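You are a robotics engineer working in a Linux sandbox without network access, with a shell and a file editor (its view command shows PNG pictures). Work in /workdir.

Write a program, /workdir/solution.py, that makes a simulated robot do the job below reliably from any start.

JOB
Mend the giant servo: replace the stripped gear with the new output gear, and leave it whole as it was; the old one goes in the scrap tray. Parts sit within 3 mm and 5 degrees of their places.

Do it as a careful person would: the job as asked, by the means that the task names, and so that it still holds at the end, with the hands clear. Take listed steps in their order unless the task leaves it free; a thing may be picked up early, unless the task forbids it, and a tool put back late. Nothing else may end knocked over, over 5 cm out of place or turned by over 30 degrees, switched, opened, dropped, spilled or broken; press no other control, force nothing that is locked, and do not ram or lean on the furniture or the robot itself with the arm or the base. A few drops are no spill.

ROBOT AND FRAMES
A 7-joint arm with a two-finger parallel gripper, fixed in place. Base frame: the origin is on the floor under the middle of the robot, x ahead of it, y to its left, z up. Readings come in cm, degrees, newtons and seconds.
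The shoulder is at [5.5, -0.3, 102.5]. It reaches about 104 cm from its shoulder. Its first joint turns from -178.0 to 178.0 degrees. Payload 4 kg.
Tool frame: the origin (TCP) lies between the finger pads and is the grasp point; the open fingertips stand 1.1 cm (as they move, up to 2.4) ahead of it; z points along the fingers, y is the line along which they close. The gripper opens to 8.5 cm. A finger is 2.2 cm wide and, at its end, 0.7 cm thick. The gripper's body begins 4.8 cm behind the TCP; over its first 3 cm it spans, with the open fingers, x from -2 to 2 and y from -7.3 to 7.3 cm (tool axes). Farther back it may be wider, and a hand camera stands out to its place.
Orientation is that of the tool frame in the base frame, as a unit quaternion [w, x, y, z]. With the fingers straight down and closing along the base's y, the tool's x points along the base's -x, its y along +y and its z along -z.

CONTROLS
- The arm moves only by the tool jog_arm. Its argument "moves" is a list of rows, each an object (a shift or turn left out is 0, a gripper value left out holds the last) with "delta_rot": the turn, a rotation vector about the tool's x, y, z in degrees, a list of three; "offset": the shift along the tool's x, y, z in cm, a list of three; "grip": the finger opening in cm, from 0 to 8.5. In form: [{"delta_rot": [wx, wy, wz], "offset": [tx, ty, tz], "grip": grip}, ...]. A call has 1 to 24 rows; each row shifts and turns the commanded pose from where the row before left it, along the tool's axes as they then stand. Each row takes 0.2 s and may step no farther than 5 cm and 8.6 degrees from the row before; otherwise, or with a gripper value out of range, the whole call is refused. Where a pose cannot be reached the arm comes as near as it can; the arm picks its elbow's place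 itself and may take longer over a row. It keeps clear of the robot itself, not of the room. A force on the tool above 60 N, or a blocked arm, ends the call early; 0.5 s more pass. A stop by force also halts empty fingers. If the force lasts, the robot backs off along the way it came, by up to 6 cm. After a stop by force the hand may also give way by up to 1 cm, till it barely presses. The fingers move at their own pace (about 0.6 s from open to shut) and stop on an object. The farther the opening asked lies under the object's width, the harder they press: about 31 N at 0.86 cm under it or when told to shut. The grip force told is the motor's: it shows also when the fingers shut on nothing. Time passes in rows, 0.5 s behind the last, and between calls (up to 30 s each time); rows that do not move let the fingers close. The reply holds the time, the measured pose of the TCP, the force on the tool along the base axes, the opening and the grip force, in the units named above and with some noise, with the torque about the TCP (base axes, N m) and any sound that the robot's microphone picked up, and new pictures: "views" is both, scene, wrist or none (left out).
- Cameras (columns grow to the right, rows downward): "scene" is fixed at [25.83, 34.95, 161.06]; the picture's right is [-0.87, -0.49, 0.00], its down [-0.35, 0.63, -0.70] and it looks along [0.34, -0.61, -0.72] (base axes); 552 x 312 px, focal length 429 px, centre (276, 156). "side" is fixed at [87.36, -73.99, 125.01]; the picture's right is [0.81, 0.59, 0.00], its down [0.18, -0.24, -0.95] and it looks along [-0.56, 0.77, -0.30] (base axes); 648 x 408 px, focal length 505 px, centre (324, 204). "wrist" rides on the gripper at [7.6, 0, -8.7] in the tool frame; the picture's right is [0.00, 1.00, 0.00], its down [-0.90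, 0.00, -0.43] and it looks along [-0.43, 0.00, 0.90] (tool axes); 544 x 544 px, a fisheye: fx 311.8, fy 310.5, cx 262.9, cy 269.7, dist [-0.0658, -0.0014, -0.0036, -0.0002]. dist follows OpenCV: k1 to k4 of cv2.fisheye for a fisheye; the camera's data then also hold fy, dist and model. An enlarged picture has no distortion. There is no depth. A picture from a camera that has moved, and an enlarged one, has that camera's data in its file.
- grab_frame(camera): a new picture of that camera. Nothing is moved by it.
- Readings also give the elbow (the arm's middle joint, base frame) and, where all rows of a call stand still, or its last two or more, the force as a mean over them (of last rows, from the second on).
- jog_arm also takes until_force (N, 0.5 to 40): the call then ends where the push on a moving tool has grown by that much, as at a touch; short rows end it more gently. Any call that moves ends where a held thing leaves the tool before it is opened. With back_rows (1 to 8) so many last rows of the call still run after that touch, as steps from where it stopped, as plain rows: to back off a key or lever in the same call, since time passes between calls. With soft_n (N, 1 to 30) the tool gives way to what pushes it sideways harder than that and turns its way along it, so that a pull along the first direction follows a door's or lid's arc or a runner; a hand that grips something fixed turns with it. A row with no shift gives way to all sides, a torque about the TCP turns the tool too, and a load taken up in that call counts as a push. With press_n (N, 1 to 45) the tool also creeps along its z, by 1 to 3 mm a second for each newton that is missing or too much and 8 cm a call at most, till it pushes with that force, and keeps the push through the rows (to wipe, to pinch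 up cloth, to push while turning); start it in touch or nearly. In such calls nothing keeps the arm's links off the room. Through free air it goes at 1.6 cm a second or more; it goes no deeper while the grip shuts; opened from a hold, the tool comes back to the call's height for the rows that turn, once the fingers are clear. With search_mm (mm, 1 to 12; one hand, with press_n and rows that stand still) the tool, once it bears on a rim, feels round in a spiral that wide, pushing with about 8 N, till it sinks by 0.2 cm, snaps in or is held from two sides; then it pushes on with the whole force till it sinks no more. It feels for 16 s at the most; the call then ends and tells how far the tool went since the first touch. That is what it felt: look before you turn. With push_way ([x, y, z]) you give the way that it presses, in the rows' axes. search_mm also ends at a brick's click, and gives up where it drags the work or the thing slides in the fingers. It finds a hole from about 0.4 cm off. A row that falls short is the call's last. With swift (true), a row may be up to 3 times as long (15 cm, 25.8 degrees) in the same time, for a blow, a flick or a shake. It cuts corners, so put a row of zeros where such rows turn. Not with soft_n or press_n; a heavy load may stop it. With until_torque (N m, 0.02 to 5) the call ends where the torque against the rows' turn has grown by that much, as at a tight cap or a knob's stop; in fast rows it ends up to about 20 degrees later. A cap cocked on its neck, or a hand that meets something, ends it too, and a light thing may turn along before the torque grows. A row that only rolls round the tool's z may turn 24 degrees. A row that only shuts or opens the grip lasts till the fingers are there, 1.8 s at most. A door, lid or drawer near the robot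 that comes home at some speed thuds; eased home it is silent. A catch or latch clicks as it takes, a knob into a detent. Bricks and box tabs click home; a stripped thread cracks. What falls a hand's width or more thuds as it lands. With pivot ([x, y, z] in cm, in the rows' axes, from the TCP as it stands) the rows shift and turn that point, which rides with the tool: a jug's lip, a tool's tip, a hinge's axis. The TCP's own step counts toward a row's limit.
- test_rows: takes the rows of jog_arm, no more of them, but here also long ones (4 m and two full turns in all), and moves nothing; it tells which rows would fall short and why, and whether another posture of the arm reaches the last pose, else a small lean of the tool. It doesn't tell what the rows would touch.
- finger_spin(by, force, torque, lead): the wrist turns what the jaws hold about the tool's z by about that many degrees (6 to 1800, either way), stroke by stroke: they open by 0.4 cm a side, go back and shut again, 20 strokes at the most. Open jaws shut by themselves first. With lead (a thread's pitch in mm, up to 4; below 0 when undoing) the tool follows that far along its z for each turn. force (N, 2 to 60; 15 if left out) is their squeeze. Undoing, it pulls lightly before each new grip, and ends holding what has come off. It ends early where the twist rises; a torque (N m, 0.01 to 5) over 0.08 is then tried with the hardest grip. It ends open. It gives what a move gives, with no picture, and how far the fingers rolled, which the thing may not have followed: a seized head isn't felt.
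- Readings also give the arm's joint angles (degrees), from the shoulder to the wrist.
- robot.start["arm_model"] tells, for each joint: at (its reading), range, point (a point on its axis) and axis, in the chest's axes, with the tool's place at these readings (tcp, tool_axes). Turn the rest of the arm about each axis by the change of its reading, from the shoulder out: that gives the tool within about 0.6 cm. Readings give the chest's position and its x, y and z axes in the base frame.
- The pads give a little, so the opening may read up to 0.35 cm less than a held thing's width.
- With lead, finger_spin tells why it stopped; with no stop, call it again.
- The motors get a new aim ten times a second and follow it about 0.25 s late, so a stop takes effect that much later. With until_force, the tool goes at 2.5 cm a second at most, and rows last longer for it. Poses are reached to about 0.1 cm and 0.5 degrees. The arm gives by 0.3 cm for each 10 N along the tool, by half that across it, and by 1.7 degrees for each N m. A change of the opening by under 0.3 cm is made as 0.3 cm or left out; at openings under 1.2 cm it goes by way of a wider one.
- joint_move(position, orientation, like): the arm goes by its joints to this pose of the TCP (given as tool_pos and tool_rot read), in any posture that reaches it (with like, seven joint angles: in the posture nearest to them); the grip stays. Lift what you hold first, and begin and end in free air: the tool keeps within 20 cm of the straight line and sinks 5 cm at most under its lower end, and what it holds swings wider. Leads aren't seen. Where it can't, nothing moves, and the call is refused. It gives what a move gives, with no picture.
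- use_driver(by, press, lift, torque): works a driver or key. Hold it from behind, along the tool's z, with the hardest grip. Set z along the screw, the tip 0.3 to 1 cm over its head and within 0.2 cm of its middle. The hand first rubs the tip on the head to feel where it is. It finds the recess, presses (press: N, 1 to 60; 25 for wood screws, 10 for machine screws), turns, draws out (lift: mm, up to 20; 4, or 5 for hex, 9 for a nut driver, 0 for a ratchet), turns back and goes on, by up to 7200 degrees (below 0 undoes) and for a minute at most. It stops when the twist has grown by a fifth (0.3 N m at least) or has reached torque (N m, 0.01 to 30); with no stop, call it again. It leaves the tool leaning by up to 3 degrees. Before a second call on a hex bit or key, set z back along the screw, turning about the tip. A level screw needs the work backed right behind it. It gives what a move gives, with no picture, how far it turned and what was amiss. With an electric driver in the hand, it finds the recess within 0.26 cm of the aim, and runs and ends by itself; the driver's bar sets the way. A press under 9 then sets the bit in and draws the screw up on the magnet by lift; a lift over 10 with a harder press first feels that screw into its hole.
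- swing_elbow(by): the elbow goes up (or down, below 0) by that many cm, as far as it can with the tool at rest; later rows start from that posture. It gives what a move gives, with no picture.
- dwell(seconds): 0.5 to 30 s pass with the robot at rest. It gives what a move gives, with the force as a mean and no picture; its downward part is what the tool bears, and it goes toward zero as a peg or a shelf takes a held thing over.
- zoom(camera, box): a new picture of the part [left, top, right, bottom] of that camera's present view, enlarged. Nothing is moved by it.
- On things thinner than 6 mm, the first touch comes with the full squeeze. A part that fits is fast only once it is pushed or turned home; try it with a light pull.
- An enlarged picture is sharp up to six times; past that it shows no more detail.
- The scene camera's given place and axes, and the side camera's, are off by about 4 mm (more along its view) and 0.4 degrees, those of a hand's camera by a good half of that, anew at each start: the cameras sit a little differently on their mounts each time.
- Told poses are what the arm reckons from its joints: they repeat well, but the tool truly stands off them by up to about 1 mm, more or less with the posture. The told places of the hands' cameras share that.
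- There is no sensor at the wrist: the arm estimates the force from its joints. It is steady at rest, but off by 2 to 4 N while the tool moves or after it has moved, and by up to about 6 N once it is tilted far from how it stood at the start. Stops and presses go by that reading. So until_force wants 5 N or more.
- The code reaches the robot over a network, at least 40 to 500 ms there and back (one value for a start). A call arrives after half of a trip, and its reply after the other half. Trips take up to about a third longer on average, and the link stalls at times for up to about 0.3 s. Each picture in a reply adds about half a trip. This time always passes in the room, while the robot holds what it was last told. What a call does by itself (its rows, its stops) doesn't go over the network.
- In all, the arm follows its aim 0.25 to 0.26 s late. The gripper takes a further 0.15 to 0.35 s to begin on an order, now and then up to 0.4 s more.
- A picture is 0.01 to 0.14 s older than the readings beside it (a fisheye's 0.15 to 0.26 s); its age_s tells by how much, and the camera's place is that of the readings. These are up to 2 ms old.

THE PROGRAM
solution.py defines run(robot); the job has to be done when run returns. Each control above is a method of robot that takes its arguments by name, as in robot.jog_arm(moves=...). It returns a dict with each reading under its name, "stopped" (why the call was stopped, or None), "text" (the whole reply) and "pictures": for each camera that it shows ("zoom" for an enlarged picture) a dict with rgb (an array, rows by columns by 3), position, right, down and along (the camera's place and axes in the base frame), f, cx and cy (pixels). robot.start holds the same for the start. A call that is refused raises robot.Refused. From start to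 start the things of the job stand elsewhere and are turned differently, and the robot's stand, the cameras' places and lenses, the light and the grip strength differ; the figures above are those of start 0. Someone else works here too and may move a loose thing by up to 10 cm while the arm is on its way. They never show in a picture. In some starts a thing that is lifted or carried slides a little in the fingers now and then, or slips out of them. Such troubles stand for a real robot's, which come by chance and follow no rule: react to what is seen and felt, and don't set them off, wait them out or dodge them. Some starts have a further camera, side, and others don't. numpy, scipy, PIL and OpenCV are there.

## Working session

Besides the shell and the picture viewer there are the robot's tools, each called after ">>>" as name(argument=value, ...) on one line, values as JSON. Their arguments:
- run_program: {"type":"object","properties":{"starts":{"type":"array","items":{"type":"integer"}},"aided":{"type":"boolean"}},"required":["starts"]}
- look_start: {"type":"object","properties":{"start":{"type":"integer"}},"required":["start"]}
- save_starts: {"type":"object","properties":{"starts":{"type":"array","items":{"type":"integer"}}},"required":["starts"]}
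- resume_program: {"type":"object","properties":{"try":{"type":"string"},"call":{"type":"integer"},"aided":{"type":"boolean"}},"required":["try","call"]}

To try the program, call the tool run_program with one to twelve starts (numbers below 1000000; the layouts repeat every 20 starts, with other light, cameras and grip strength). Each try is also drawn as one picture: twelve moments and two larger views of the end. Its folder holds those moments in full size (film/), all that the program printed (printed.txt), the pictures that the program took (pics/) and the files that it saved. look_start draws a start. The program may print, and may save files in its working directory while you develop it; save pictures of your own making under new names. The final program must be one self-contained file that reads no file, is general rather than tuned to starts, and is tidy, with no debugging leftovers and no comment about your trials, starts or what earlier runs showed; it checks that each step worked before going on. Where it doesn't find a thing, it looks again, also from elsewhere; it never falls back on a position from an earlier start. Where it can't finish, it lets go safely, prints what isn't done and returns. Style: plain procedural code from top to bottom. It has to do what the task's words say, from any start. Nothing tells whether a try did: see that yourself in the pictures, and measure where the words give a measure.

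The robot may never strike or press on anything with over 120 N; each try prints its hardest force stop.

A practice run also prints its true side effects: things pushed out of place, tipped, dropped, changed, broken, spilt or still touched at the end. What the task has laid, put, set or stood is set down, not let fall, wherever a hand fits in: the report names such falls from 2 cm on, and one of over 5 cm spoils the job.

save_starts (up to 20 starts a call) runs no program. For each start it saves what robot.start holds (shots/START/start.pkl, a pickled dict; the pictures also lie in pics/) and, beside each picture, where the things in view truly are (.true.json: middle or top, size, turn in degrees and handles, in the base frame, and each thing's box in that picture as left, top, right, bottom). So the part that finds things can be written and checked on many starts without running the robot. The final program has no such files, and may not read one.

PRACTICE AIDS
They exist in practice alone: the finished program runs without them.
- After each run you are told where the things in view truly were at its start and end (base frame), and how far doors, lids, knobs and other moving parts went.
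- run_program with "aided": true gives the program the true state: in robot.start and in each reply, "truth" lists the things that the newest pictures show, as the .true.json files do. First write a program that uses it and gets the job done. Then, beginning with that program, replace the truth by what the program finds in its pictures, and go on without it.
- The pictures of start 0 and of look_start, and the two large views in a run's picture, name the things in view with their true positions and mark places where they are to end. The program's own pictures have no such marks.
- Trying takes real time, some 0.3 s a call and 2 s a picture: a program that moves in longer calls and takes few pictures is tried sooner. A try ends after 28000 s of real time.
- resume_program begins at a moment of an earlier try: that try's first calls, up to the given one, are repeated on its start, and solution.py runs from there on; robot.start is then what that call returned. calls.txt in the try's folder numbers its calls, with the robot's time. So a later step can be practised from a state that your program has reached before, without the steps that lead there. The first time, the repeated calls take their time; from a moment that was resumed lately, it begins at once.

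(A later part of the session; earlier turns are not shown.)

```bash
cd /workdir && ls -la . src dev && cat src/00_head.py src/10_geometry.py src/20_shapes.py
```

```text
.:
total 44
drwxr-xr-x  8 agent agent 4096 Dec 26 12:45 .
drwxr-xr-x 22 root  root  4096 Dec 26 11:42 ..
drwxr-xr-x  2 agent agent 4096 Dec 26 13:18 dev
drwxr-xr-x  2 agent agent 4096 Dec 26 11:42 pics
drwxr-xr-x 17 agent agent 4096 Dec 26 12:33 runs
drwxr-xr-x 22 agent agent 4096 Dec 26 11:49 shots
-rw-r--r--  1 agent agent 9135 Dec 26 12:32 solution.py
drwxr-xr-x  2 agent agent 4096 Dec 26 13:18 src
drwxr-xr-x  3 agent agent 4096 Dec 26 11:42 start0

dev:
total 10964
drwxr-xr-x 2 agent agent    4096 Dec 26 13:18 .
drwxr-xr-x 8 agent agent    4096 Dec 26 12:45 ..
-rw-r--r-- 1 agent agent    3268 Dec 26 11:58 base.py
-rw-r--r-- 1 agent agent    3616 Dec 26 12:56 cal.pkl
-rw-r--r-- 1 agent agent    9135 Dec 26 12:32 collect.py
-rw-r--r-- 1 agent agent    2399 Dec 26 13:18 core.py
-rw-r--r-- 1 agent agent    3517 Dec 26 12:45 dims.py
-rw-r--r-- 1 agent agent    2132 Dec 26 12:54 dims2.py
-rw-r--r-- 1 agent agent    4404 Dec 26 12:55 dims3.py
-rw-r--r-- 1 agent agent    2646 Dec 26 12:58 dims4.py
-rw-r--r-- 1 agent agent    1662 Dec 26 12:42 geo0.py
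-rw-r--r-- 1 agent agent     753 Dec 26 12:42 logs.py
-rw-r--r-- 1 agent agent 3028890 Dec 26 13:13 s.png
-rw-r--r-- 1 agent agent 2290209 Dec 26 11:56 s2.png
-rw-r--r-- 1 agent agent    1050 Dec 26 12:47 sc.py
-rw-r--r-- 1 agent agent 2956180 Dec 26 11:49 scenes0.png
-rw-r--r-- 1 agent agent 2855080 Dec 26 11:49 scenes1.png
-rw-r--r-- 1 agent agent     638 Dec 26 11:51 sheet.py
-rw-r--r-- 1 agent agent    1118 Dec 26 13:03 t.py
-rw-r--r-- 1 agent agent     775 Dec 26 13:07 t2.py
-rw-r--r-- 1 agent agent    1202 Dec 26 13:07 t3.py
-rw-r--r-- 1 agent agent     190 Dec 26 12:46 v.py

src:
total 56
drwxr-xr-x 2 agent agent 4096 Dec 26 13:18 .
drwxr-xr-x 8 agent agent 4096 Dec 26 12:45 ..
-rw-r--r-- 1 agent agent  409 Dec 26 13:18 00_head.py
-rw-r--r-- 1 agent agent 3381 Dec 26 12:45 10_geometry.py
-rw-r--r-- 1 agent agent 6273 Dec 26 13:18 20_shapes.py
-rw-r--r-- 1 agent agent 6429 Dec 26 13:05 30_fit.py
-rw-r--r-- 1 agent agent 7925 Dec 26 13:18 40_search.py
-rw-r--r-- 1 agent agent 3769 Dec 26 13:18 50_motion.py
-rw-r--r-- 1 agent agent 8245 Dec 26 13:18 60_looking.py
"""Mend the giant servo: take off its arm and cover, scrap the stripped gear, fit the new one and close it again.

Lengths are in cm and angles in degrees. A pose is a 4 x 4 matrix, in the base frame unless said otherwise.
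"""
from itertools import product

import cv2
import numpy as np
from numpy.linalg import inv, norm
from scipy.optimize import least_squares
from scipy.spatial.transform import Rotation
# ---------------------------------------------------------------- geometry

def pose(p=(0, 0, 0), R=np.eye(3)):
    X = np.eye(4)
    X[:3, :3], X[:3, 3] = R, p
    return X


def turn(axis, degrees):
    """Rotation about "x", "y", "z" or a unit vector."""
    if isinstance(axis, str):
        axis = np.eye(3)["xyz".index(axis)]
    return cv2.Rodrigues(np.radians(degrees) * np.asarray(axis, float))[0]


def twist(v):
    """Pose from a shift in cm and a rotation vector in degrees."""
    return pose(v[:3], cv2.Rodrigues(np.radians(v[3:6]))[0])


def rotvec(R):
    return Rotation.from_matrix(R).as_rotvec(degrees=True)


def apply(X, P):
    return np.asarray(P, float) @ X[:3, :3].T + X[:3, 3]


def unit(v):
    return v / (norm(v, axis=-1, keepdims=True) + 1e-12)


def wrap(degrees):
    return (degrees + 180) % 360 - 180


def heading(v):
    return np.degrees(np.arctan2(v[1], v[0]))


def between(a, b):
    return np.degrees(np.arccos(np.clip(unit(a) @ unit(b), -1, 1)))


def ramp(x, low, high):
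    return np.clip((x - low) / (high - low), 0, 1)


def box(x, y, z):
    """A solid is a row per face (outward normal, offset) and a list of corners."""
    faces = [[-1, 0, 0, -x[0]], [1, 0, 0, x[1]], [0, -1, 0, -y[0]], [0, 1, 0, y[1]], [0, 0, -1, -z[0]], [0, 0, 1, z[1]]]
    return np.array(faces, float), np.array([[a, b, c] for a in x for b in y for c in z], float)


def cylinder(x, y, radius, z):
    a = np.arange(16) * np.pi / 8
    faces = [[c, s, 0, c * x + s * y + radius * 0.985] for c, s in zip(np.cos(a), np.sin(a))]
    corners = [[x + radius * c, y + radius * s, h] for c, s in zip(np.cos(a), np.sin(a)) for h in z]
    return np.array(faces + [[0, 0, -1, -z[0]], [0, 0, 1, z[1]]]), np.array(corners)


def placed(solids, X):
    out = []
    for faces, corners in solids:
        normals = faces[:, :3] @ X[:3, :3].T
        out.append((np.c_[normals, faces[:, 3] + normals @ X[:3, 3]], apply(X, corners)))
    return out


def in_sight(P, eye, solids):
    """Which of the points no solid hides from the eye."""
    seen = np.ones(len(P), bool)
    for faces, _ in solids:
        rate = (eye - P) @ faces[:, :3].T
        room = faces[:, 3] - 0.03 - P @ faces[:, :3].T
        t = room / np.where(np.abs(rate) < 1e-9, 1e-9, rate)
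        enter = np.where(rate <= -1e-9, t, 0).max(1)
        leave = np.where(rate > -1e-9, t, 1).min(1)
        seen &= enter >= leave
    return seen


def line(a, b, step):
    """Edge samples: a row per point (place, direction)."""
    a, b = np.array(a, float), np.array(b, float)
    n = max(1, int(round(norm(b - a) / step)))
    return np.c_[a + np.outer((np.arange(n) + 0.5) / n, b - a), np.tile(unit(b - a), (n, 1))]


def outline(corners, z, step):
    return np.vstack([line([*a, z], [*b, z], step) for a, b in zip(corners, np.roll(corners, -1, 0))])


def oblong(x, y, z, step):
    return outline([[x[0], y[0]], [x[1], y[0]], [x[1], y[1]], [x[0], y[1]]], z, step)


def ring(x, y, radius, z, n):
    a = np.arange(n) * 2 * np.pi / n
    return np.c_[x + radius * np.cos(a), y + radius * np.sin(a), np.full(n, z), -np.sin(a), np.cos(a), np.zeros(n)]


def patch(x, y, z, n=(5, 3, 1)):
    """A grid of points in a block."""
    axes = [np.linspace(np.min(r), np.max(r), k) if np.ndim(r) else [r] for r, k in zip((x, y, z), n)]
    return np.stack(np.meshgrid(*axes), -1).reshape(-1, 3).astype(float)
# ---------------------------------------------------------------- the things of the job
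# The servo's frame lies on the bench under the middle of the cover, x toward the output shaft.
# A loose part's frame lies in the middle of its underside, x along its length.

SHAFT, SHAFT_TOP, COVER_TOP, BAR_TOP = 1.6, 8.95, 8.05, 9.4

BASE = dict(
    edges=np.vstack([oblong((-6.165, 6.165), (-7.57, 3.965), 0.53, 0.45), oblong((-5.8, 5.8), (-7.31, -3.7), 0.6, 0.4),
                     *[ring(x, y, 0.425, 0.8, 14) for x in (-5.3, 5.3) for y in (-2.7, 3.1)],
                     oblong((-2.58, 2.58), (-2.69, 2.69), 2.12, 0.35), oblong((-4.31, 4.31), (-1.5, 1.5), 4.47, 0.35),
                     oblong((-3.38, 3.38), (-1.7, 1.7), 4.9, 0.35), ring(SHAFT, 0, 0.22, SHAFT_TOP, 12)]),
    solids=[box((-6.2, 6.2), (-7.6, 4), (0, 0.53)), box((-3.4, 3.4), (-1.7, 1.7), (0.5, 4.9)),
            box((-2.58, 2.58), (-2.69, 2.69), (0.5, 2.12)), box((-4.31, 4.31), (-1.5, 1.5), (4, 4.47)),
            box((-3.1, 1.1), (-1.2, 1.2), (4.9, 7)), cylinder(SHAFT, 0, 0.3, (4.9, SHAFT_TOP))])

COVER = dict(
    edges=np.vstack([*[oblong((-3.39, 3.39), (-1.695, 1.695), z, step) for z, step in ((3.05, 0.2), (0, 0.3))],
                     *[line((x, y, 0), (x, y, 3.05), 0.3) for x in (-3.39, 3.39) for y in (-1.695, 1.695)]]),
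    solids=[box((-3.39, 3.39), (-1.695, 1.695), (0, 3.05))])
LETTER_STEMS = (-2.757, -2.41, -2.19, -2.035, -1.715, -1.25, -1.033, -0.873)
COVER_IN_DETAIL = dict(COVER, edges=np.vstack(
    [COVER["edges"], ring(SHAFT, 0, 0.395, 3.05, 30), oblong((-3.2, 3.2), (-1.5, 1.5), 0, 0.3),
     *[line((x + side, -0.08, 3.05), (x + side, 0.17, 3.05), 0.08) for x in LETTER_STEMS for side in (-0.043, 0.043)]]))

BAR = [(2.8, 0.4), (2.4, 0.7), (-2.4, 0.7), (-2.8, 0.4), (-2.8, -0.4), (-2.4, -0.7), (2.4, -0.7), (2.8, -0.4)]
ARM = dict(
    edges=np.vstack([outline(BAR, 1.3, 0.14), outline(BAR, 0.9, 0.3), ring(0, 0, 0.8, 0, 20),
                     *[ring(x, 0, 0.123, 1.3, 8) for x in (-2.4, -1.9, -1.4, 1.4, 1.9, 2.4)]]),
    solids=[box((-2.4, 2.4), (-0.7, 0.7), (0.9, 1.3)), box((-2.8, 2.8), (-0.4, 0.4), (0.9, 1.3)),
            cylinder(0, 0, 0.8, (0, 0.9))])

HUB = np.vstack([ring(0, 0, 0.66, 1.4, 48), ring(0, 0, 0.328, 1.4, 36), ring(0, 0, 0.7, 0.5, 16), ring(0, 0, 0.328, 0, 36)])
GEAR = dict(edges=np.vstack([HUB, ring(0, 0, 1.27, 0.5, 48), ring(0, 0, 1.27, 0, 48)]),
            solids=[cylinder(0, 0, 1.27, (0, 0.5)), cylinder(0, 0, 0.68, (0.5, 1.4))])
TEETH = [turn("z", 10 * k + a)[:2, 0] * r for k in range(36)
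         for r, a in ((1.206, -3.45), (1.325, -1.4), (1.325, 1.4), (1.206, 3.45))]
GEAR_IN_DETAIL = dict(GEAR, edges=np.vstack([HUB, outline(TEETH, 0.5, 1), outline(TEETH, 0, 1)]))

TRAY = dict(
    edges=np.vstack([oblong((-3.95, 3.95), (-3.95, 3.95), 1.95, 0.3), oblong((-3.65, 3.65), (-3.65, 3.65), 1.95, 0.4),
                     oblong((-3.95, 3.95), (-3.95, 3.95), 0.05, 0.5)]),
    solids=[box((-3.95, 3.95), (-3.95, 3.95), (0, 1.95))])

# Points on the blue bar, the dark cover, the pale plate and the wood round it.
SERVO_MARKS = [patch((SHAFT - 0.3, SHAFT + 0.3), (-2.3, 2.3), BAR_TOP, (2, 7, 1)),
               patch((-2.9, 0), (-1.2, 1.2), COVER_TOP, (4, 2, 1)),
               oblong((-5.6, 5.6), (-7.0, 3.4), 0.6, 1.4)[:, :3],
               oblong((-7.0, 7.0), (-8.4, 4.8), 0.0, 1.6)[:, :3]]


def joined(pieces):
    """One shape out of (shape, pose) pairs."""
    return dict(edges=np.vstack([np.c_[apply(X, shape["edges"][:, :3]), shape["edges"][:, 3:] @ X[:3, :3].T]
                                 for shape, X in pieces]),
                solids=[solid for shape, X in pieces for solid in placed(shape["solids"], X)])


def fingertips(gap):
    """How far the fingertips stand ahead of the TCP."""
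    return np.sqrt(5.7 ** 2 - (gap / 2 - 0.5) ** 2) - 3.278


def hand_solids(gap):
    """Pads, fingers, links and body of the gripper in the tool's frame."""
    tip, g = fingertips(gap), gap / 2
    solids = [box((-3, 3), (-4, 4), (-16, -7))]
    for side in (-1, 1):
        for x, y, z in [(1.12, (g, g + 0.75), (tip - 3.8, tip)), (0.8, (g + 0.7, g + 1.5), (tip - 3.8, tip - 0.2)),
                        (1.4, (g + 0.2, g + 2.8), (-4.8, tip - 3.9)), (1.4, (g + 2, 5.2 + g / 2), (-4.8, -3.2)),
                        (2, (min(g, 2), 7.3), (-9, -4.8))]:
            solids.append(box((-x, x), sorted((side * y[0], side * y[1])), z))
    return solids


def corners_of(shape):
    return np.vstack([corners for _, corners in shape["solids"]])


def middle_of(shape):
    return (corners_of(shape).min(0) + corners_of(shape).max(0)) / 2


def lying(shape, axis, tilt, headings):
    """Poses of a shape, tilted about one of its axes, on a level top with its middle over the origin."""
    turns = [turn("z", yaw) @ turn(axis, tilt) for yaw in headings]
    return [pose([*-(R @ middle_of(shape))[:2], -(corners_of(shape) @ R[2]).min()], R) for R in turns]


HALF_ROUND, FULL_ROUND = range(0, 180, 10), range(0, 360, 15)
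ANY_GEAR = dict(
    shape=GEAR, detail=GEAR_IN_DETAIL, radius=1.4,
    lying=[lying(GEAR, "y", tilt, FULL_ROUND if tilt % 180 else [0]) for tilt in (0, 16, 32, 58, 90, 122, 155, 180)],
    alike=[flip @ pose(R=turn("z", spin)) for flip in (pose(), pose([0, 0, 0.5], turn("x", 180))) for spin in (0, 2.5, 5, 7.5)])

# For each thing: its rough and its detailed shape, its colour, the ways it may lie,
# and the other poses that look the same in the rough.
THINGS = {
    "new gear": dict(ANY_GEAR, tint="brass"),
    "old gear": dict(ANY_GEAR, tint="dull"),
    "arm": dict(
        shape=ARM, detail=ARM, radius=2.9, tint="blue", alike=[pose()],
        lying=[lying(ARM, "x", 0, HALF_ROUND), lying(ARM, "x", 180, HALF_ROUND),
               lying(ARM, "x", 100, FULL_ROUND), lying(ARM, "y", 24, FULL_ROUND)]),
    "cover": dict(
        shape=COVER, detail=COVER_IN_DETAIL, radius=3.9, tint="dark",
        lying=[lying(COVER, "x", 0, HALF_ROUND), lying(COVER, "y", 90, HALF_ROUND)],
        alike=[pose([0, 0, 1.525], turn("z", yaw) @ turn("x", roll)) @ pose([0, 0, -1.525])
               for yaw in (0, 180) for roll in (0, 90, 180, 270)]),
    "tray": dict(
        shape=TRAY, detail=TRAY, radius=5.5, tint="brass", alike=[pose()],
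        lying=[lying(TRAY, "x", 0, range(0, 90, 6))])}
```

```bash
cd /workdir && cat src/30_fit.py src/40_search.py
```

```text
# ---------------------------------------------------------------- pictures and edge fitting

def told_camera(pic):
    return pose(pic["position"], np.c_[pic["right"], pic["down"], pic["along"]])


def project(pic, Q):
    """Pixels of points given in the camera's frame."""
    x, y, z = Q[..., 0], Q[..., 1], Q[..., 2]
    if pic.get("model") == "fisheye":
        r = np.hypot(x, y) + 1e-9
        a = np.arctan2(r, z)
        s = a * np.polyval([*pic["dist"][::-1], 1], a * a) / r
    else:
        s = 1 / np.maximum(z, 0.01)
    return np.stack([pic["cx"] + pic["f"] * s * x, pic["cy"] + pic.get("fy", pic["f"]) * s * y], -1) - 0.5


def in_frame(pic, uv, margin=2):
    h, w = pic["rgb"].shape[:2]
    inside = (uv[..., 0] > margin) & (uv[..., 0] < w - 1 - margin) & (uv[..., 1] > margin) & (uv[..., 1] < h - 1 - margin)
    if pic.get("model") == "fisheye":
        inside &= np.hypot(uv[..., 0] - pic["cx"], uv[..., 1] - pic["cy"]) < 0.93 * pic["f"]
    return inside


def sample(image, uv):
    uv = uv.astype(np.float32)
    return cv2.remap(image, uv[..., 0], uv[..., 1], cv2.INTER_LINEAR, borderMode=cv2.BORDER_CONSTANT)


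def slopes(pic, blur=1.0):
    """Brightness slopes of the three colours along the columns and the rows."""
    if ("slopes", blur) not in pic:
        level = cv2.GaussianBlur(np.log(pic["rgb"].astype(np.float32) + 25), (0, 0), blur)
        pic["slopes", blur] = [cv2.Sobel(level, cv2.CV_32F, *d) * blur / 8 for d in ((1, 0), (0, 1))]
    return pic["slopes", blur]


def edges_in_view(pic, shape, M):
    """Pixels and normals of the shape's edge samples, M being its pose in the camera's frame."""
    E = shape["edges"]
    Q = apply(M, E[:, :3])
    uv = project(pic, Q)
    along = project(pic, Q + 0.01 * E[:, 3:] @ M[:3, :3].T) - uv
    scale = pic["f"] / norm(Q, axis=1)
    seen = in_frame(pic, uv) & (norm(along, axis=1) > 0.002 * scale)
    seen &= in_sight(E[:, :3], inv(M)[:3, 3], shape["solids"]) & in_sight(Q, np.zeros(3), pic["blockers"])
    return seen, uv[seen], unit(along[seen]) @ [[0, 1], [-1, 0]], np.median(scale)


def match_edges(pic, shape, M, reach):
    """For each visible edge sample: the nearest clear edge in the picture, within reach (cm)."""
    seen, uv, normal, scale = edges_in_view(pic, shape, M)
    if not seen.any():
        return seen, uv, normal, np.zeros(0), np.zeros(0), scale
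    width = max(2.0, reach * scale)
    steps = np.linspace(-width, width, 2 * int(min(width * 1.5, 25)) + 1)
    gx, gy = (sample(g, uv[:, None] + steps[:, None] * normal[:, None]) for g in slopes(pic))
    nx, ny = normal[:, 0, None, None], normal[:, 1, None, None]
    across = norm(gx * nx + gy * ny, axis=2)
    clear = np.maximum(across - norm(gx * ny - gy * nx, axis=2) - 0.008, 0)
    strength = (clear / (clear + 0.04))[:, 1:-1]
    left, mid, right = across[:, :-2], across[:, 1:-1], across[:, 2:]
    merit = strength * ((mid >= left) & (mid > right)) * np.exp(-(steps[1:-1] / width) ** 2 * 1.5)
    i, k = np.arange(len(uv)), merit.argmax(1)
    shift = 0.5 * (right - left)[i, k] / np.maximum((2 * mid - left - right)[i, k], 1e-6)
    offset = steps[1:-1][k] + np.clip(shift, -0.5, 0.5) * (steps[1] - steps[0])
    return seen, uv + offset[:, None] * normal, normal, offset, strength[i, k] * (merit[i, k] > 0), scale


def fit_edges(pics, shape, place, spread, reaches):
    """Fit the numbers x so that the shape, at place(x) in each camera's frame, lies on the pictures' edges.

    spread tells how far each number may stray from 0. Returns x, and how many edge samples were found of how many."""
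    x, spread = np.zeros(len(spread)), np.array(spread, float)
    for reach in reaches:
        found = [match_edges(pic, shape, M, reach) for pic, M in zip(pics, place(x))]

        def misses(x):
            return np.concatenate([((project(pic, apply(M, shape["edges"][f[0], :3])) - f[1]) * f[2]).sum(1)
                                   for pic, M, f in zip(pics, place(x), found)])
        strength = np.concatenate([f[4] for f in found])
        if len(strength) < 12:
            return x, 0.0, len(shape["edges"])
        slack = np.concatenate([np.full(len(f[4]), max(0.6, 0.25 * reach * f[5])) for f in found])
        miss = misses(x)
        J = np.stack([(misses(x + 0.01 * e) - miss) / 0.01 for e in np.eye(len(x))], 1)
        step = np.zeros(len(x))
        for _ in range(4):
            w = strength / (slack ** 2 + (miss + J @ step) ** 2) / 4
            step = -np.linalg.solve(J.T @ (J * w[:, None]) + np.diag(spread ** -2), J.T @ (w * miss) + x / spread ** 2)
        x = x + step
    found = [match_edges(pic, shape, M, 0.03) for pic, M in zip(pics, place(x))]
    hits = np.concatenate([ramp(f[4], 0.05, 0.35) * (np.abs(f[3]) < max(1.0, 0.015 * f[5])) for f in found])
    return x, hits.sum(), max(len(hits), 0.15 * len(shape["edges"]))


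def likeliest(pic, shape, guesses, reach, count):
    """The few guessed poses at which most of the shape's edges have an edge of the picture close by."""
    if len(guesses) <= count:
        return guesses
    thin, scores = dict(shape, edges=shape["edges"][::1 + len(shape["edges"]) // 150]), []
    for X in guesses:
        _, _, _, offset, strength, scale = match_edges(pic, thin, inv(pic["camera"]) @ X, reach)
        hits = strength * np.exp(-(offset / max(1.5, 0.6 * reach * scale)) ** 2)
        scores.append(hits.sum() / max(len(hits), 0.15 * len(thin["edges"])))
    return [guesses[i] for i in np.argsort(scores)[::-1][:count]]


def settle(pic, shape, guesses, spread, reach):
    """Fit each guess to the picture's edges. Returns the different outcomes (pose, share found), the best first."""
    to_camera, fits, outcomes = inv(pic["camera"]), [], []
    for X in guesses:
        x, hits, count = fit_edges([pic], shape, lambda x: [to_camera @ X @ twist(x)], spread, np.geomspace(reach, 0.04, 6))
        fits.append((hits - 0.3 * count, X @ twist(x), hits / count))
    for _, X, share in sorted(fits, key=lambda fit: -fit[0]):
        if all(norm(X[:3, 3] - Y[:3, 3]) > 0.25 or between(X[:3, 2], Y[:3, 2]) > 8 for Y, _ in outcomes):
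            outcomes.append((X, share))
    return outcomes


def around(X, **steps):
    """Poses near X: each keyword (x, y, z, rx, ry, rz) lists shifts or turns in X's own frame."""
    axes = [steps.get(name, [0]) for name in ("x", "y", "z", "rx", "ry", "rz")]
    return [X @ twist(np.array(v, float)) for v in product(*axes)]
# ---------------------------------------------------------------- searching pictures

def pixels(pic, P):
    """Pixels of points of the room, and which of them the picture shows."""
    Q = apply(inv(pic["camera"]), P.reshape(-1, 3))
    uv = project(pic, Q)
    shown = in_frame(pic, uv) & (Q[:, 2] > 0)
    return uv.reshape(*P.shape[:-1], 2), shown.reshape(P.shape[:-1])


def level_grid(centre, half, step):
    """A square grid of points at the height of its centre; rows run along y."""
    span = np.arange(-half, half + step / 2, step)
    return np.stack([*np.meshgrid(span, span), np.zeros((len(span),) * 2)], -1) + centre


def log_colours(pic):
    return np.log(cv2.GaussianBlur(pic["rgb"], (0, 0), 0.8).astype(np.float32) + 8)


def search_servo(pic, bench):
    """Likeliest pose of the closed servo, by its blue bar, dark cover and pale plate on the wood, and a score."""
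    level = log_colours(pic)
    grid = level_grid([30, 0, bench + BAR_TOP], 85, 0.4)
    uv, shown = pixels(pic, grid)
    blue = sample(level[..., 2] - level[..., 0], uv)
    standout = (cv2.GaussianBlur(blue, (0, 0), 1) - cv2.GaussianBlur(blue, (0, 0), 7)) * shown
    bars = grid.reshape(-1, 3)[np.argsort(-standout, axis=None)[:900]]
    best = 0.0, None
    for yaw in range(0, 360, 6):
        R = turn("z", yaw)
        origins = bars - R @ [SHAFT, 0, BAR_TOP]
        bar, cover, plate, wood = (sample(level, pixels(pic, origins[:, None] + marks @ R.T)[0]) for marks in SERVO_MARKS)
        white = np.median(plate, axis=1, keepdims=True)
        bar, cover, plate, wood = (c - white for c in (bar, cover, plate, wood))
        score = (ramp(bar[..., 2] - bar[..., 0], 0.2, 0.7).mean(1)
                 * (ramp(-cover[..., 1], 0.2, 0.6) * ramp(-np.ptp(cover, axis=2), -0.5, -0.25)).mean(1)
                 * (ramp(plate[..., 1], -0.9, -0.4) * ramp(-np.ptp(plate, axis=2), -0.35, -0.15)).mean(1) ** 2
                 * ramp(wood[..., 0] - wood[..., 2], 0.15, 0.4).mean(1) ** 2)
        if score.max() > best[0]:
            best = score.max(), pose(origins[score.argmax()], R)
    return best[1], best[0]


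def wood_colour(pic, servo):
    uv, shown = pixels(pic, apply(servo, oblong((-7.5, 7.5), (-9, 5.3), 0, 0.5)[None, :, :3]))
    return np.median(sample(log_colours(pic), uv)[shown], axis=0)


def top_view(pic, grid, tint):
    """How well each point of a level grid matches a colour (told against the bench's wood), and whether it is seen."""
    uv, shown = pixels(pic, grid)
    red, green, blue = np.moveaxis(sample(log_colours(pic), uv) - pic["wood"], 2, 0)
    warm, gold = red - green, green - blue
    olive = 0.75 * gold - warm
    match = dict(
        wood=ramp(-abs(olive), -0.11, -0.06) * ramp(-abs(gold), -0.2, -0.12) * ramp(green, -0.9, -0.6),
        brass=ramp(gold, 0.15, 0.4) * ramp(warm, -0.4, -0.25),
        dull=ramp(olive, 0.03, 0.08) * ramp(-abs(gold), -0.4, -0.2) * ramp(-green, -0.5, -0.2),
        blue=ramp(-warm - gold, 0.9, 1.3),
        dark=np.maximum(ramp(-warm - gold, 0.2, 0.4) * ramp(-green, -0.5, -0.2), 0.55 * ramp(-green, 0.4, 0.7))
        * ramp(warm + gold, -1.2, -0.9))[tint]
    shown[shown] = in_sight(apply(inv(pic["camera"]), grid[shown]), np.zeros(3), pic["blockers"])
    return (match * shown).astype(np.float32), shown


def shadow(solids, eye, grid):
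    """The cells of a level grid that the solids hide from the eye."""
    origin, step = grid[0, 0], grid[0, 1, 0] - grid[0, 0, 0]
    mask = np.zeros(grid.shape[:2], np.float32)
    for _, corners in solids:
        cast = eye + (corners - eye) * ((origin[2] - eye[2]) / np.minimum(corners[:, 2:] - eye[2], -0.5))
        cv2.fillConvexPoly(mask, cv2.convexHull((16 * (cast - origin)[:, :2] / step).astype(np.int32)), 1, shift=4)
    return mask


def likely_places(pic, name, near, bench):
    """Places on the bench, the likeliest first, that show a patch of the thing's colour and size."""
    thing, step = THINGS[name], 0.25
    grid = level_grid([near[0], near[1], bench + middle_of(thing["shape"])[2]], 32, step)
    match, _ = top_view(pic, grid, thing["tint"])
    size = np.sqrt(np.prod(np.ptp(corners_of(thing["shape"]), axis=0)[:2])) / step
    spot = cv2.GaussianBlur(match, (0, 0), 0.3 * size) - cv2.GaussianBlur(match, (0, 0), 0.9 * size)
    spot *= 1 / (1 + (norm(grid[..., :2] - near[:2], axis=2) / 20) ** 2)
    peaks = (spot == cv2.dilate(spot, np.ones((int(size), int(size))))) & (spot > 0.04)
    return grid[peaks][np.argsort(-spot[peaks])]


def spins(name, X):
    """X and, for a gear, the same with its teeth in between."""
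    return [X @ A for A in THINGS[name]["alike"] if A[2, 2] > 0.9 and A[0, 0] > 0.9]


def refine(pic, name, guesses, spread, reach):
    """Pose of a thing, from guesses by way of its rough and its detailed shape, and the share of its edges found."""
    thing = THINGS[name]
    tips = np.linspace(-35, 35, 7) / thing["radius"]
    rough = settle(pic, thing["shape"], guesses, spread, reach)
    guesses = [Y for X, share in rough[:3] if share >= 0.6 * rough[0][1]
               for Y in likeliest(pic, thing["shape"], around(X, rx=tips, ry=tips), 0.15, 3)]
    rough = settle(pic, thing["shape"], guesses, spread, 0.15)
    guesses = [X @ A for X, share in rough[:2] if share >= 0.6 * rough[0][1] for A in thing["alike"]]
    X, _ = settle(pic, thing["detail"], guesses, spread, 0.12)[0]
    return settle(pic, thing["detail"], around(X, rx=[-2, 0, 2], ry=[-2, 0, 2]), spread, 0.08)[0]


def filled(pic, name, X):
    """How much of a thing's outline shows its colour."""
    thing = THINGS[name]
    window = level_grid(apply(X, middle_of(thing["shape"])), 2 * thing["radius"], thing["radius"] / 16)
    match, shown = top_view(pic, window, thing["tint"])
    mask = shadow(placed(thing["shape"]["solids"], X), pic["camera"][:3, 3], window)
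    return (match * mask).sum() / max((shown * mask).sum(), 0.5 * mask.sum(), 1)


def recognise(pic, name, near, leeway):
    """Pose of a thing that lies, any way up, about on the level of near and within leeway of it, and the share found."""
    thing, eye = THINGS[name], pic["camera"][:3, 3]
    shape, step = thing["shape"], thing["radius"] / 16
    lift = [0, 0, middle_of(shape)[2]]
    for margin in (int(leeway / step), 8):
        window = level_grid(near + lift, 28 * step, step)
        match, shown = top_view(pic, level_grid(near + lift, (28 + margin) * step, step), thing["tint"])
        evidence, found = match - np.float32(0.5) * shown, []
        for way, poses in enumerate(thing["lying"]):
            for X in poses:
                mask = shadow(placed(shape["solids"], pose(near) @ X), eye, window)
                _, score, _, (i, j) = cv2.minMaxLoc(cv2.matchTemplate(evidence, mask, cv2.TM_CCORR))
                found.append((score, way, pose(near + step * np.array([i - margin, j - margin, 0])) @ X))
        best, _, X = max(found, key=lambda f: f[0])
        near = np.r_[apply(X, middle_of(shape))[:2], near[2]]
    if best <= 0:
        return X, 0.0
    ways = [[X for score, w, X in found if w == way and score > 0.7 * best] for way in range(len(thing["lying"]))]
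    guesses = [X for poses in ways for X in likeliest(pic, shape, poses, 0.1 + step, 3)]
    return refine(pic, name, guesses, [0.4, 0.4, 0.4, 6, 6, 6], 0.1 + step)


def in_fingers(pic, name, X, tool):
    """Pose of a held thing that may have slid or swung between the pads since it was at X, and the share found."""
    thing, spread = THINGS[name], [0.3, 0.3, 0.3, 4, 4, 4]
    best = settle(pic, thing["detail"], spins(name, X), spread, 0.15)[0]
    if best[1] > 0.7:
        return best
    pads = tool @ pose([0, 0, 2])
    slides = around(pads, x=np.arange(-1.25, 1.3, 0.25), z=np.arange(-0.75, 1.3, 0.25), ry=range(-24, 25, 6))
    guesses = likeliest(pic, thing["shape"], [S @ inv(pads) @ X for S in slides], 0.15, 12)
    return max(best, refine(pic, name, guesses, spread, 0.2), key=lambda fit: fit[1])
```

```bash
cd /workdir && cat src/50_motion.py src/60_looking.py
```

```text
# ---------------------------------------------------------------- moving the arm

DOWN = np.diag([1.0, -1.0, -1.0])
UP = np.array([0.0, 0.0, 1.0])
STILL = {"offset": [0, 0, 0]}
TRAVEL_HEIGHT = 15.0


def tool_pose(job):
    w, x, y, z = job["reading"]["tool_rot"]
    return pose(job["reading"]["tool_pos"], Rotation.from_quat([x, y, z, w]).as_matrix())


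def raised(X, height):
    return pose(height * UP) @ X


def backed(T, distance):
    return T @ pose([0, 0, -distance])


def bearing(job, point):
    return heading(point - job["shoulder"])


def wrist_turn(job, T):
    """About what the last joint reads at this pose of the tool."""
    return wrap(heading(T[:3, 1]) + 90 - bearing(job, T[:3, 3]))


def within_reach(job, T):
    upper, fore, hand = job["links"]
    wrist = backed(T, hand)[:3, 3] - job["shoulder"]
    d = norm(wrist)
    if not 32 < d < upper + fore - 1.2:
        return False
    sag = np.degrees(np.arccos((d * d + fore * fore - upper * upper) / (2 * d * fore)))
    return between(turn(unit(np.cross(UP, wrist)), sag) @ wrist, T[:3, 2]) < 113


def aimed(job, point, R, distance=0.0):
    """The tool pointing at a point from a distance, turned as R but leaning outward as far as reach demands."""
    axis = unit(np.cross(point - job["shoulder"], UP))
    for lean in range(0, 60, 2):
        T = backed(pose(point, turn(axis, lean) @ R), distance)
        if within_reach(job, T):
            return T
    return backed(pose(point, R), distance)


def jog(job, rows, **options):
    """Run rows, note what they did to the held thing, and tell whether they ran to their end."""
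    for first in range(0, len(rows), 24):
        reply = job["reading"] = job["robot"].jog_arm(moves=rows[first:first + 24], **options)
        job["clicked"] |= any(line.startswith("heard") and ("snap" in line or "click" in line)
                              for line in reply["text"].splitlines())
        if job["held"] and (reply["finger_gap"] < 0.6 or "left the tool" in (reply["stopped"] or "")):
            job["lost"].add(job["held"])
            job["at"][job["held"]] = tool_pose(job) @ job["in_hand"]
            job["held"] = None
            return False
        if reply["stopped"]:
            return False
    return True


def move(job, T, step=4.0, **options):
    """Go straight to a pose, turning the way round that keeps the last joint in its range."""
    P = tool_pose(job)
    joint = job["reading"]["joint angles"][6]
    swing = (wrap(bearing(job, T[:3, 3]) - bearing(job, P[:3, 3]))
             + wrist_turn(job, T) - joint - wrap(wrist_turn(job, P) - joint))
    tilt = rotvec((turn("z", swing) @ P[:3, :3]).T @ T[:3, :3])
    shift = T[:3, 3] - P[:3, 3]
    n = int(max(1, np.ceil(norm(shift) / step), np.ceil((abs(swing) + norm(tilt)) / 7)))
    turns = [turn("z", swing * i / n) @ P[:3, :3] @ twist(np.r_[0, 0, 0, tilt * i / n])[:3, :3] for i in range(n + 1)]
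    rows = [{"offset": (A.T @ shift / n).tolist(), "delta_rot": rotvec(A.T @ B).tolist()} for A, B in zip(turns, turns[1:])]
    return jog(job, rows + [STILL] * 2, **options)


def touch(job, T):
    """Go slowly toward a pose and tell whether something was met on the way."""
    return not move(job, T, 0.22, until_force=6)


def set_fingers(job, opening):
    jog(job, [{"grip": float(opening)}, STILL])


def travel(job, T):
    """Go to a pose by way of a height that clears the things on the bench."""
    P, level, step = tool_pose(job), job["bench"] + TRAVEL_HEIGHT, 2.5 if job["held"] else 4.0
    stops = []
    if norm((T - P)[:2, 3]) > 1.5 or norm(rotvec(P[:3, :3].T @ T[:3, :3])) > 12:
        stops = [aimed(job, np.r_[X[:2, 3], level], X[:3, :3]) for X in (P, T) if X[2, 3] < level - 0.5]
    return all(move(job, X, step) for X in stops + [T])
# ---------------------------------------------------------------- looking with the hand's camera

def servo_shape(job, omit=None):
    """The servo with the parts that are on it, in its own frame."""
    return joined([(BASE, pose())] + [(THINGS[name]["shape"], job["seats"][name]) for name in job["mounted"] - {omit}])


def look(job, point=None, half=0.0, at=None):
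    """A picture of what lies within half of a point, or the whole view, for measuring the thing named by at."""
    tool = tool_pose(job)
    if point is None:
        pic = dict(job["robot"].grab_frame(camera="wrist")["pictures"]["wrist"])
    else:
        Q = apply(inv(tool @ job["mount"] @ job["camera_fix"]), point)
        size = np.array(job["lens"]["rgb"].shape[1::-1])
        r = np.clip(1.1 * job["lens"]["f"] * np.arctan(half / norm(Q)), 40, size.min() / 2)
        centre = np.clip(project(job["lens"], Q), r, size - r)
        frame = [int(v) for v in (*(centre - r), *(centre + r))]
        pic = dict(job["robot"].zoom(camera="wrist", box=frame)["pictures"]["zoom"])
    solids = placed(hand_solids(job["reading"]["finger_gap"]), tool)
    if job["held"] not in (None, at):
        solids += placed(THINGS[job["held"]]["shape"]["solids"], tool @ job["in_hand"])
    if at != "servo":
        solids += placed(servo_shape(job, at)["solids"], job["servo"])
    pic["camera"], pic["wood"] = told_camera(pic) @ job["camera_fix"], job["wood"]
    pic["blockers"] = placed(solids, inv(pic["camera"]))
    return pic


def map_bench(job, pic):
    """Note where the picture shows bare bench and where it shows anything else."""
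    wood, shown = top_view(pic, job["grid"], "wood")
    job["clutter"][shown] = wood[shown] < 0.5


def level_at(job, point):
    """The spot under a point on the bench or on the servo's plate."""
    x, y, _ = apply(inv(job["servo"]), point)
    return np.r_[point[:2], job["bench"] + (0.6 if abs(x) < 6.2 and -7.6 < y < 4 else 0)]


def examine(job, name, X, leeway=2.5):
    """Look closely for a thing that should be at X. Notes and returns its pose, or returns None."""
    thing = THINGS[name]
    middle = apply(X, middle_of(thing["shape"]))
    pic = look(job, middle, thing["radius"] + leeway, name)
    Y, share = settle(pic, thing["detail"], spins(name, X), [0.3, 0.3, 0.3, 3, 3, 3], 0.2)[0]
    if share < 0.75:
        foot = np.r_[middle[:2], apply(X, corners_of(thing["shape"]))[:, 2].min()]
        Y, share = max((Y, share), recognise(pic, name, foot, leeway), key=lambda fit: fit[1])
    if share < 0.45 or filled(pic, name, Y) < 0.5:
        return None
    if name == "arm" and Y[:3, 0] @ job["at"]["arm"][:3, 0] < 0:
        Y = Y @ pose(R=turn("z", 180))
    job["at"][name] = Y
    job["lost"].discard(name)
    return Y


def overview(job, point, turned=0, distance=30):
    """A pose from which the hand's camera sees the bench round a point."""
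    return aimed(job, point, turn("z", bearing(job, point) + turned) @ DOWN, distance)


def find(job, name):
    """Search the bench for a thing, from where the hand is and then from all round."""
    near = level_at(job, job["at"].get(name, job["servo"])[:3, 3])
    views = [None, overview(job, near, 0, 24)]
    views += [overview(job, apply(job["servo"], [x, y, 0]), turned)
              for x, y, turned in ((0, 3, 0), (-14, 0, 80), (0, -8, 0), (14, 0, -80), (0, 10, 0))]
    for view in views:
        if view is not None and not travel(job, view):
            return None
        pic = look(job)
        map_bench(job, pic)
        for place in likely_places(pic, name, near, job["bench"])[:4]:
            X = examine(job, name, pose(level_at(job, place)) @ THINGS[name]["lying"][0][0], 1.5)
            if X is not None:
                return X
    raise RuntimeError(f"the {name} is nowhere to be seen")


def check_servo(job):
    """The servo's pose as the camera sees it from here, which cancels the arm's own small errors."""
    pic = look(job, apply(job["servo"], [0, -1, 3]), 8, "servo")
    X, share = settle(pic, servo_shape(job), [job["servo"]], [0.15, 0.15, 0.1, 0.15, 0.15, 0.3], 0.2)[0]
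    return X if share > 0.45 else job["servo"]


def check_grip(job):
    """Measure how the held thing sits in the fingers and tell whether it was seen there."""
    name, tool = job["held"], tool_pose(job)
    thing, X = THINGS[name], tool @ job["in_hand"]
    X, share = in_fingers(look(job, apply(X, middle_of(thing["shape"])), thing["radius"] + 0.8, name), name, X, tool)
    if share < 0.4:
        return False
    H = inv(tool) @ X
    if name in ("arm", "cover") and abs(H[1, 1]) > 0.99:
        # Flat pads hold flat sides square, which the picture shows less surely than the top face.
        top = pose([0, 0, 2 * middle_of(thing["shape"])[2]])
        H = H @ top @ pose(R=turn("x", np.degrees(np.arctan(H[1, 2] / H[1, 1])))) @ inv(top)
    job["in_hand"] = H
    return True


def sight_servo(job, guess):
    """Look down on a guessed place of the servo; returns the picture and its pose there, or None."""
    travel(job, overview(job, guess[:3, 3]))
    pic = look(job, at="servo")
    X, score = search_servo(pic, job["bench"])
    if score < 0.15:
        return None
    X, share = fit_servo(job, X)[1:]
    return (pic, X) if share > 0.45 else None


def fit_servo(job, X):
    """A close picture of the closed servo, its pose there if it stands within a centimetre of X, and the share found."""
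    pic, shape = look(job, apply(X, [0, -1, 4]), 8.5, "servo"), servo_shape(job)
    steps = np.arange(-1.2, 1.3, 0.3)
    guesses = likeliest(pic, shape, around(X, x=steps, y=steps, z=[-0.6, 0, 0.6], rz=[-3, 0, 3]), 0.3, 6)
    return (pic, *settle(pic, shape, guesses, [0.4, 0.4, 0.6, 0.5, 0.5, 3], 0.3)[0])


def levelled(X):
    return pose(X[:3, 3], turn("z", heading(X[:3, 0])))


def locate_servo(job):
    """Find the servo in the fixed cameras' pictures, or else by looking about, and then from above."""
    found = [search_servo(dict(pic, camera=told_camera(pic)), job["bench"]) for pic in job["robot"].start["pictures"].values()]
    guesses = [X for X, score in sorted(found, key=lambda f: -f[1]) if score > 0.04]
    guesses += [pose([*(job["shoulder"] + turn("z", a) @ [56, 0, 0])[:2], job["bench"]]) for a in (0, -25, -50, 25, 50)]
    for guess in guesses:
        sighted = sight_servo(job, guess)
        if sighted:
            job["servo"] = levelled(sighted[1])
            job["wood"] = sighted[0]["wood"] = wood_colour(sighted[0], job["servo"])
            return
    raise RuntimeError("the servo is nowhere to be seen")


def calibrate(job):
    """Fit the servo's pose and the camera's true seat on the hand to views from three sides and one touch."""
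    centre = apply(job["servo"], [0, 0, 4])
    pics, seen = [], []
    for turned in (0, 70, -70):
        travel(job, overview(job, centre, turned, 15))
        pic, X, share = fit_servo(job, job["servo"])
        if share > 0.45:
            pics.append(pic)
            seen.append(inv(pic["camera"]) @ X)
    if len(pics) < 2:
        raise RuntimeError("the servo could not be measured")
    marks = patch((-4, 4), (-3, 3), (1, 9), (2, 2, 2))
    spread = np.array([0.4, 0.4, 0.4, 0.3, 0.3, 0.3, 2, 2, 2, 0.1, 0.1, 3])

    def misfit(x):
        views = [inv(pic["camera"] @ twist(x[:6])) @ job["servo"] @ twist(x[6:]) for pic in pics]
        return np.r_[np.ravel([apply(A, marks) - apply(B, marks) for A, B in zip(views, seen)]) / 0.1, x / spread]

    x = least_squares(misfit, np.zeros(12)).x
    servo = levelled(job["servo"] @ twist(x[6:]))
    set_fingers(job, 0)
    contact = servo @ pose([-2, 0, COVER_TOP + fingertips(0)], DOWN)
    contact[:3, :3] = tool_pose(job)[:3, :3] if tool_pose(job)[2, 2] < -0.999 else turn("z", bearing(job, centre)) @ DOWN
    if not (travel(job, raised(contact, 1.8)) and touch(job, raised(contact, -1.5))):
        raise RuntimeError("the servo's cover was not felt where it was seen")
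    error = tool_pose(job)[2, 3] - contact[2, 3]
    move(job, raised(tool_pose(job), 3))
    job["servo"], spread[8] = raised(servo, error), 0.01
    x = least_squares(misfit, np.zeros(12)).x
    job["camera_fix"], job["servo"] = twist(x[:6]), levelled(job["servo"] @ twist(x[6:]))
    job["bench"] = job["servo"][2, 3]
```

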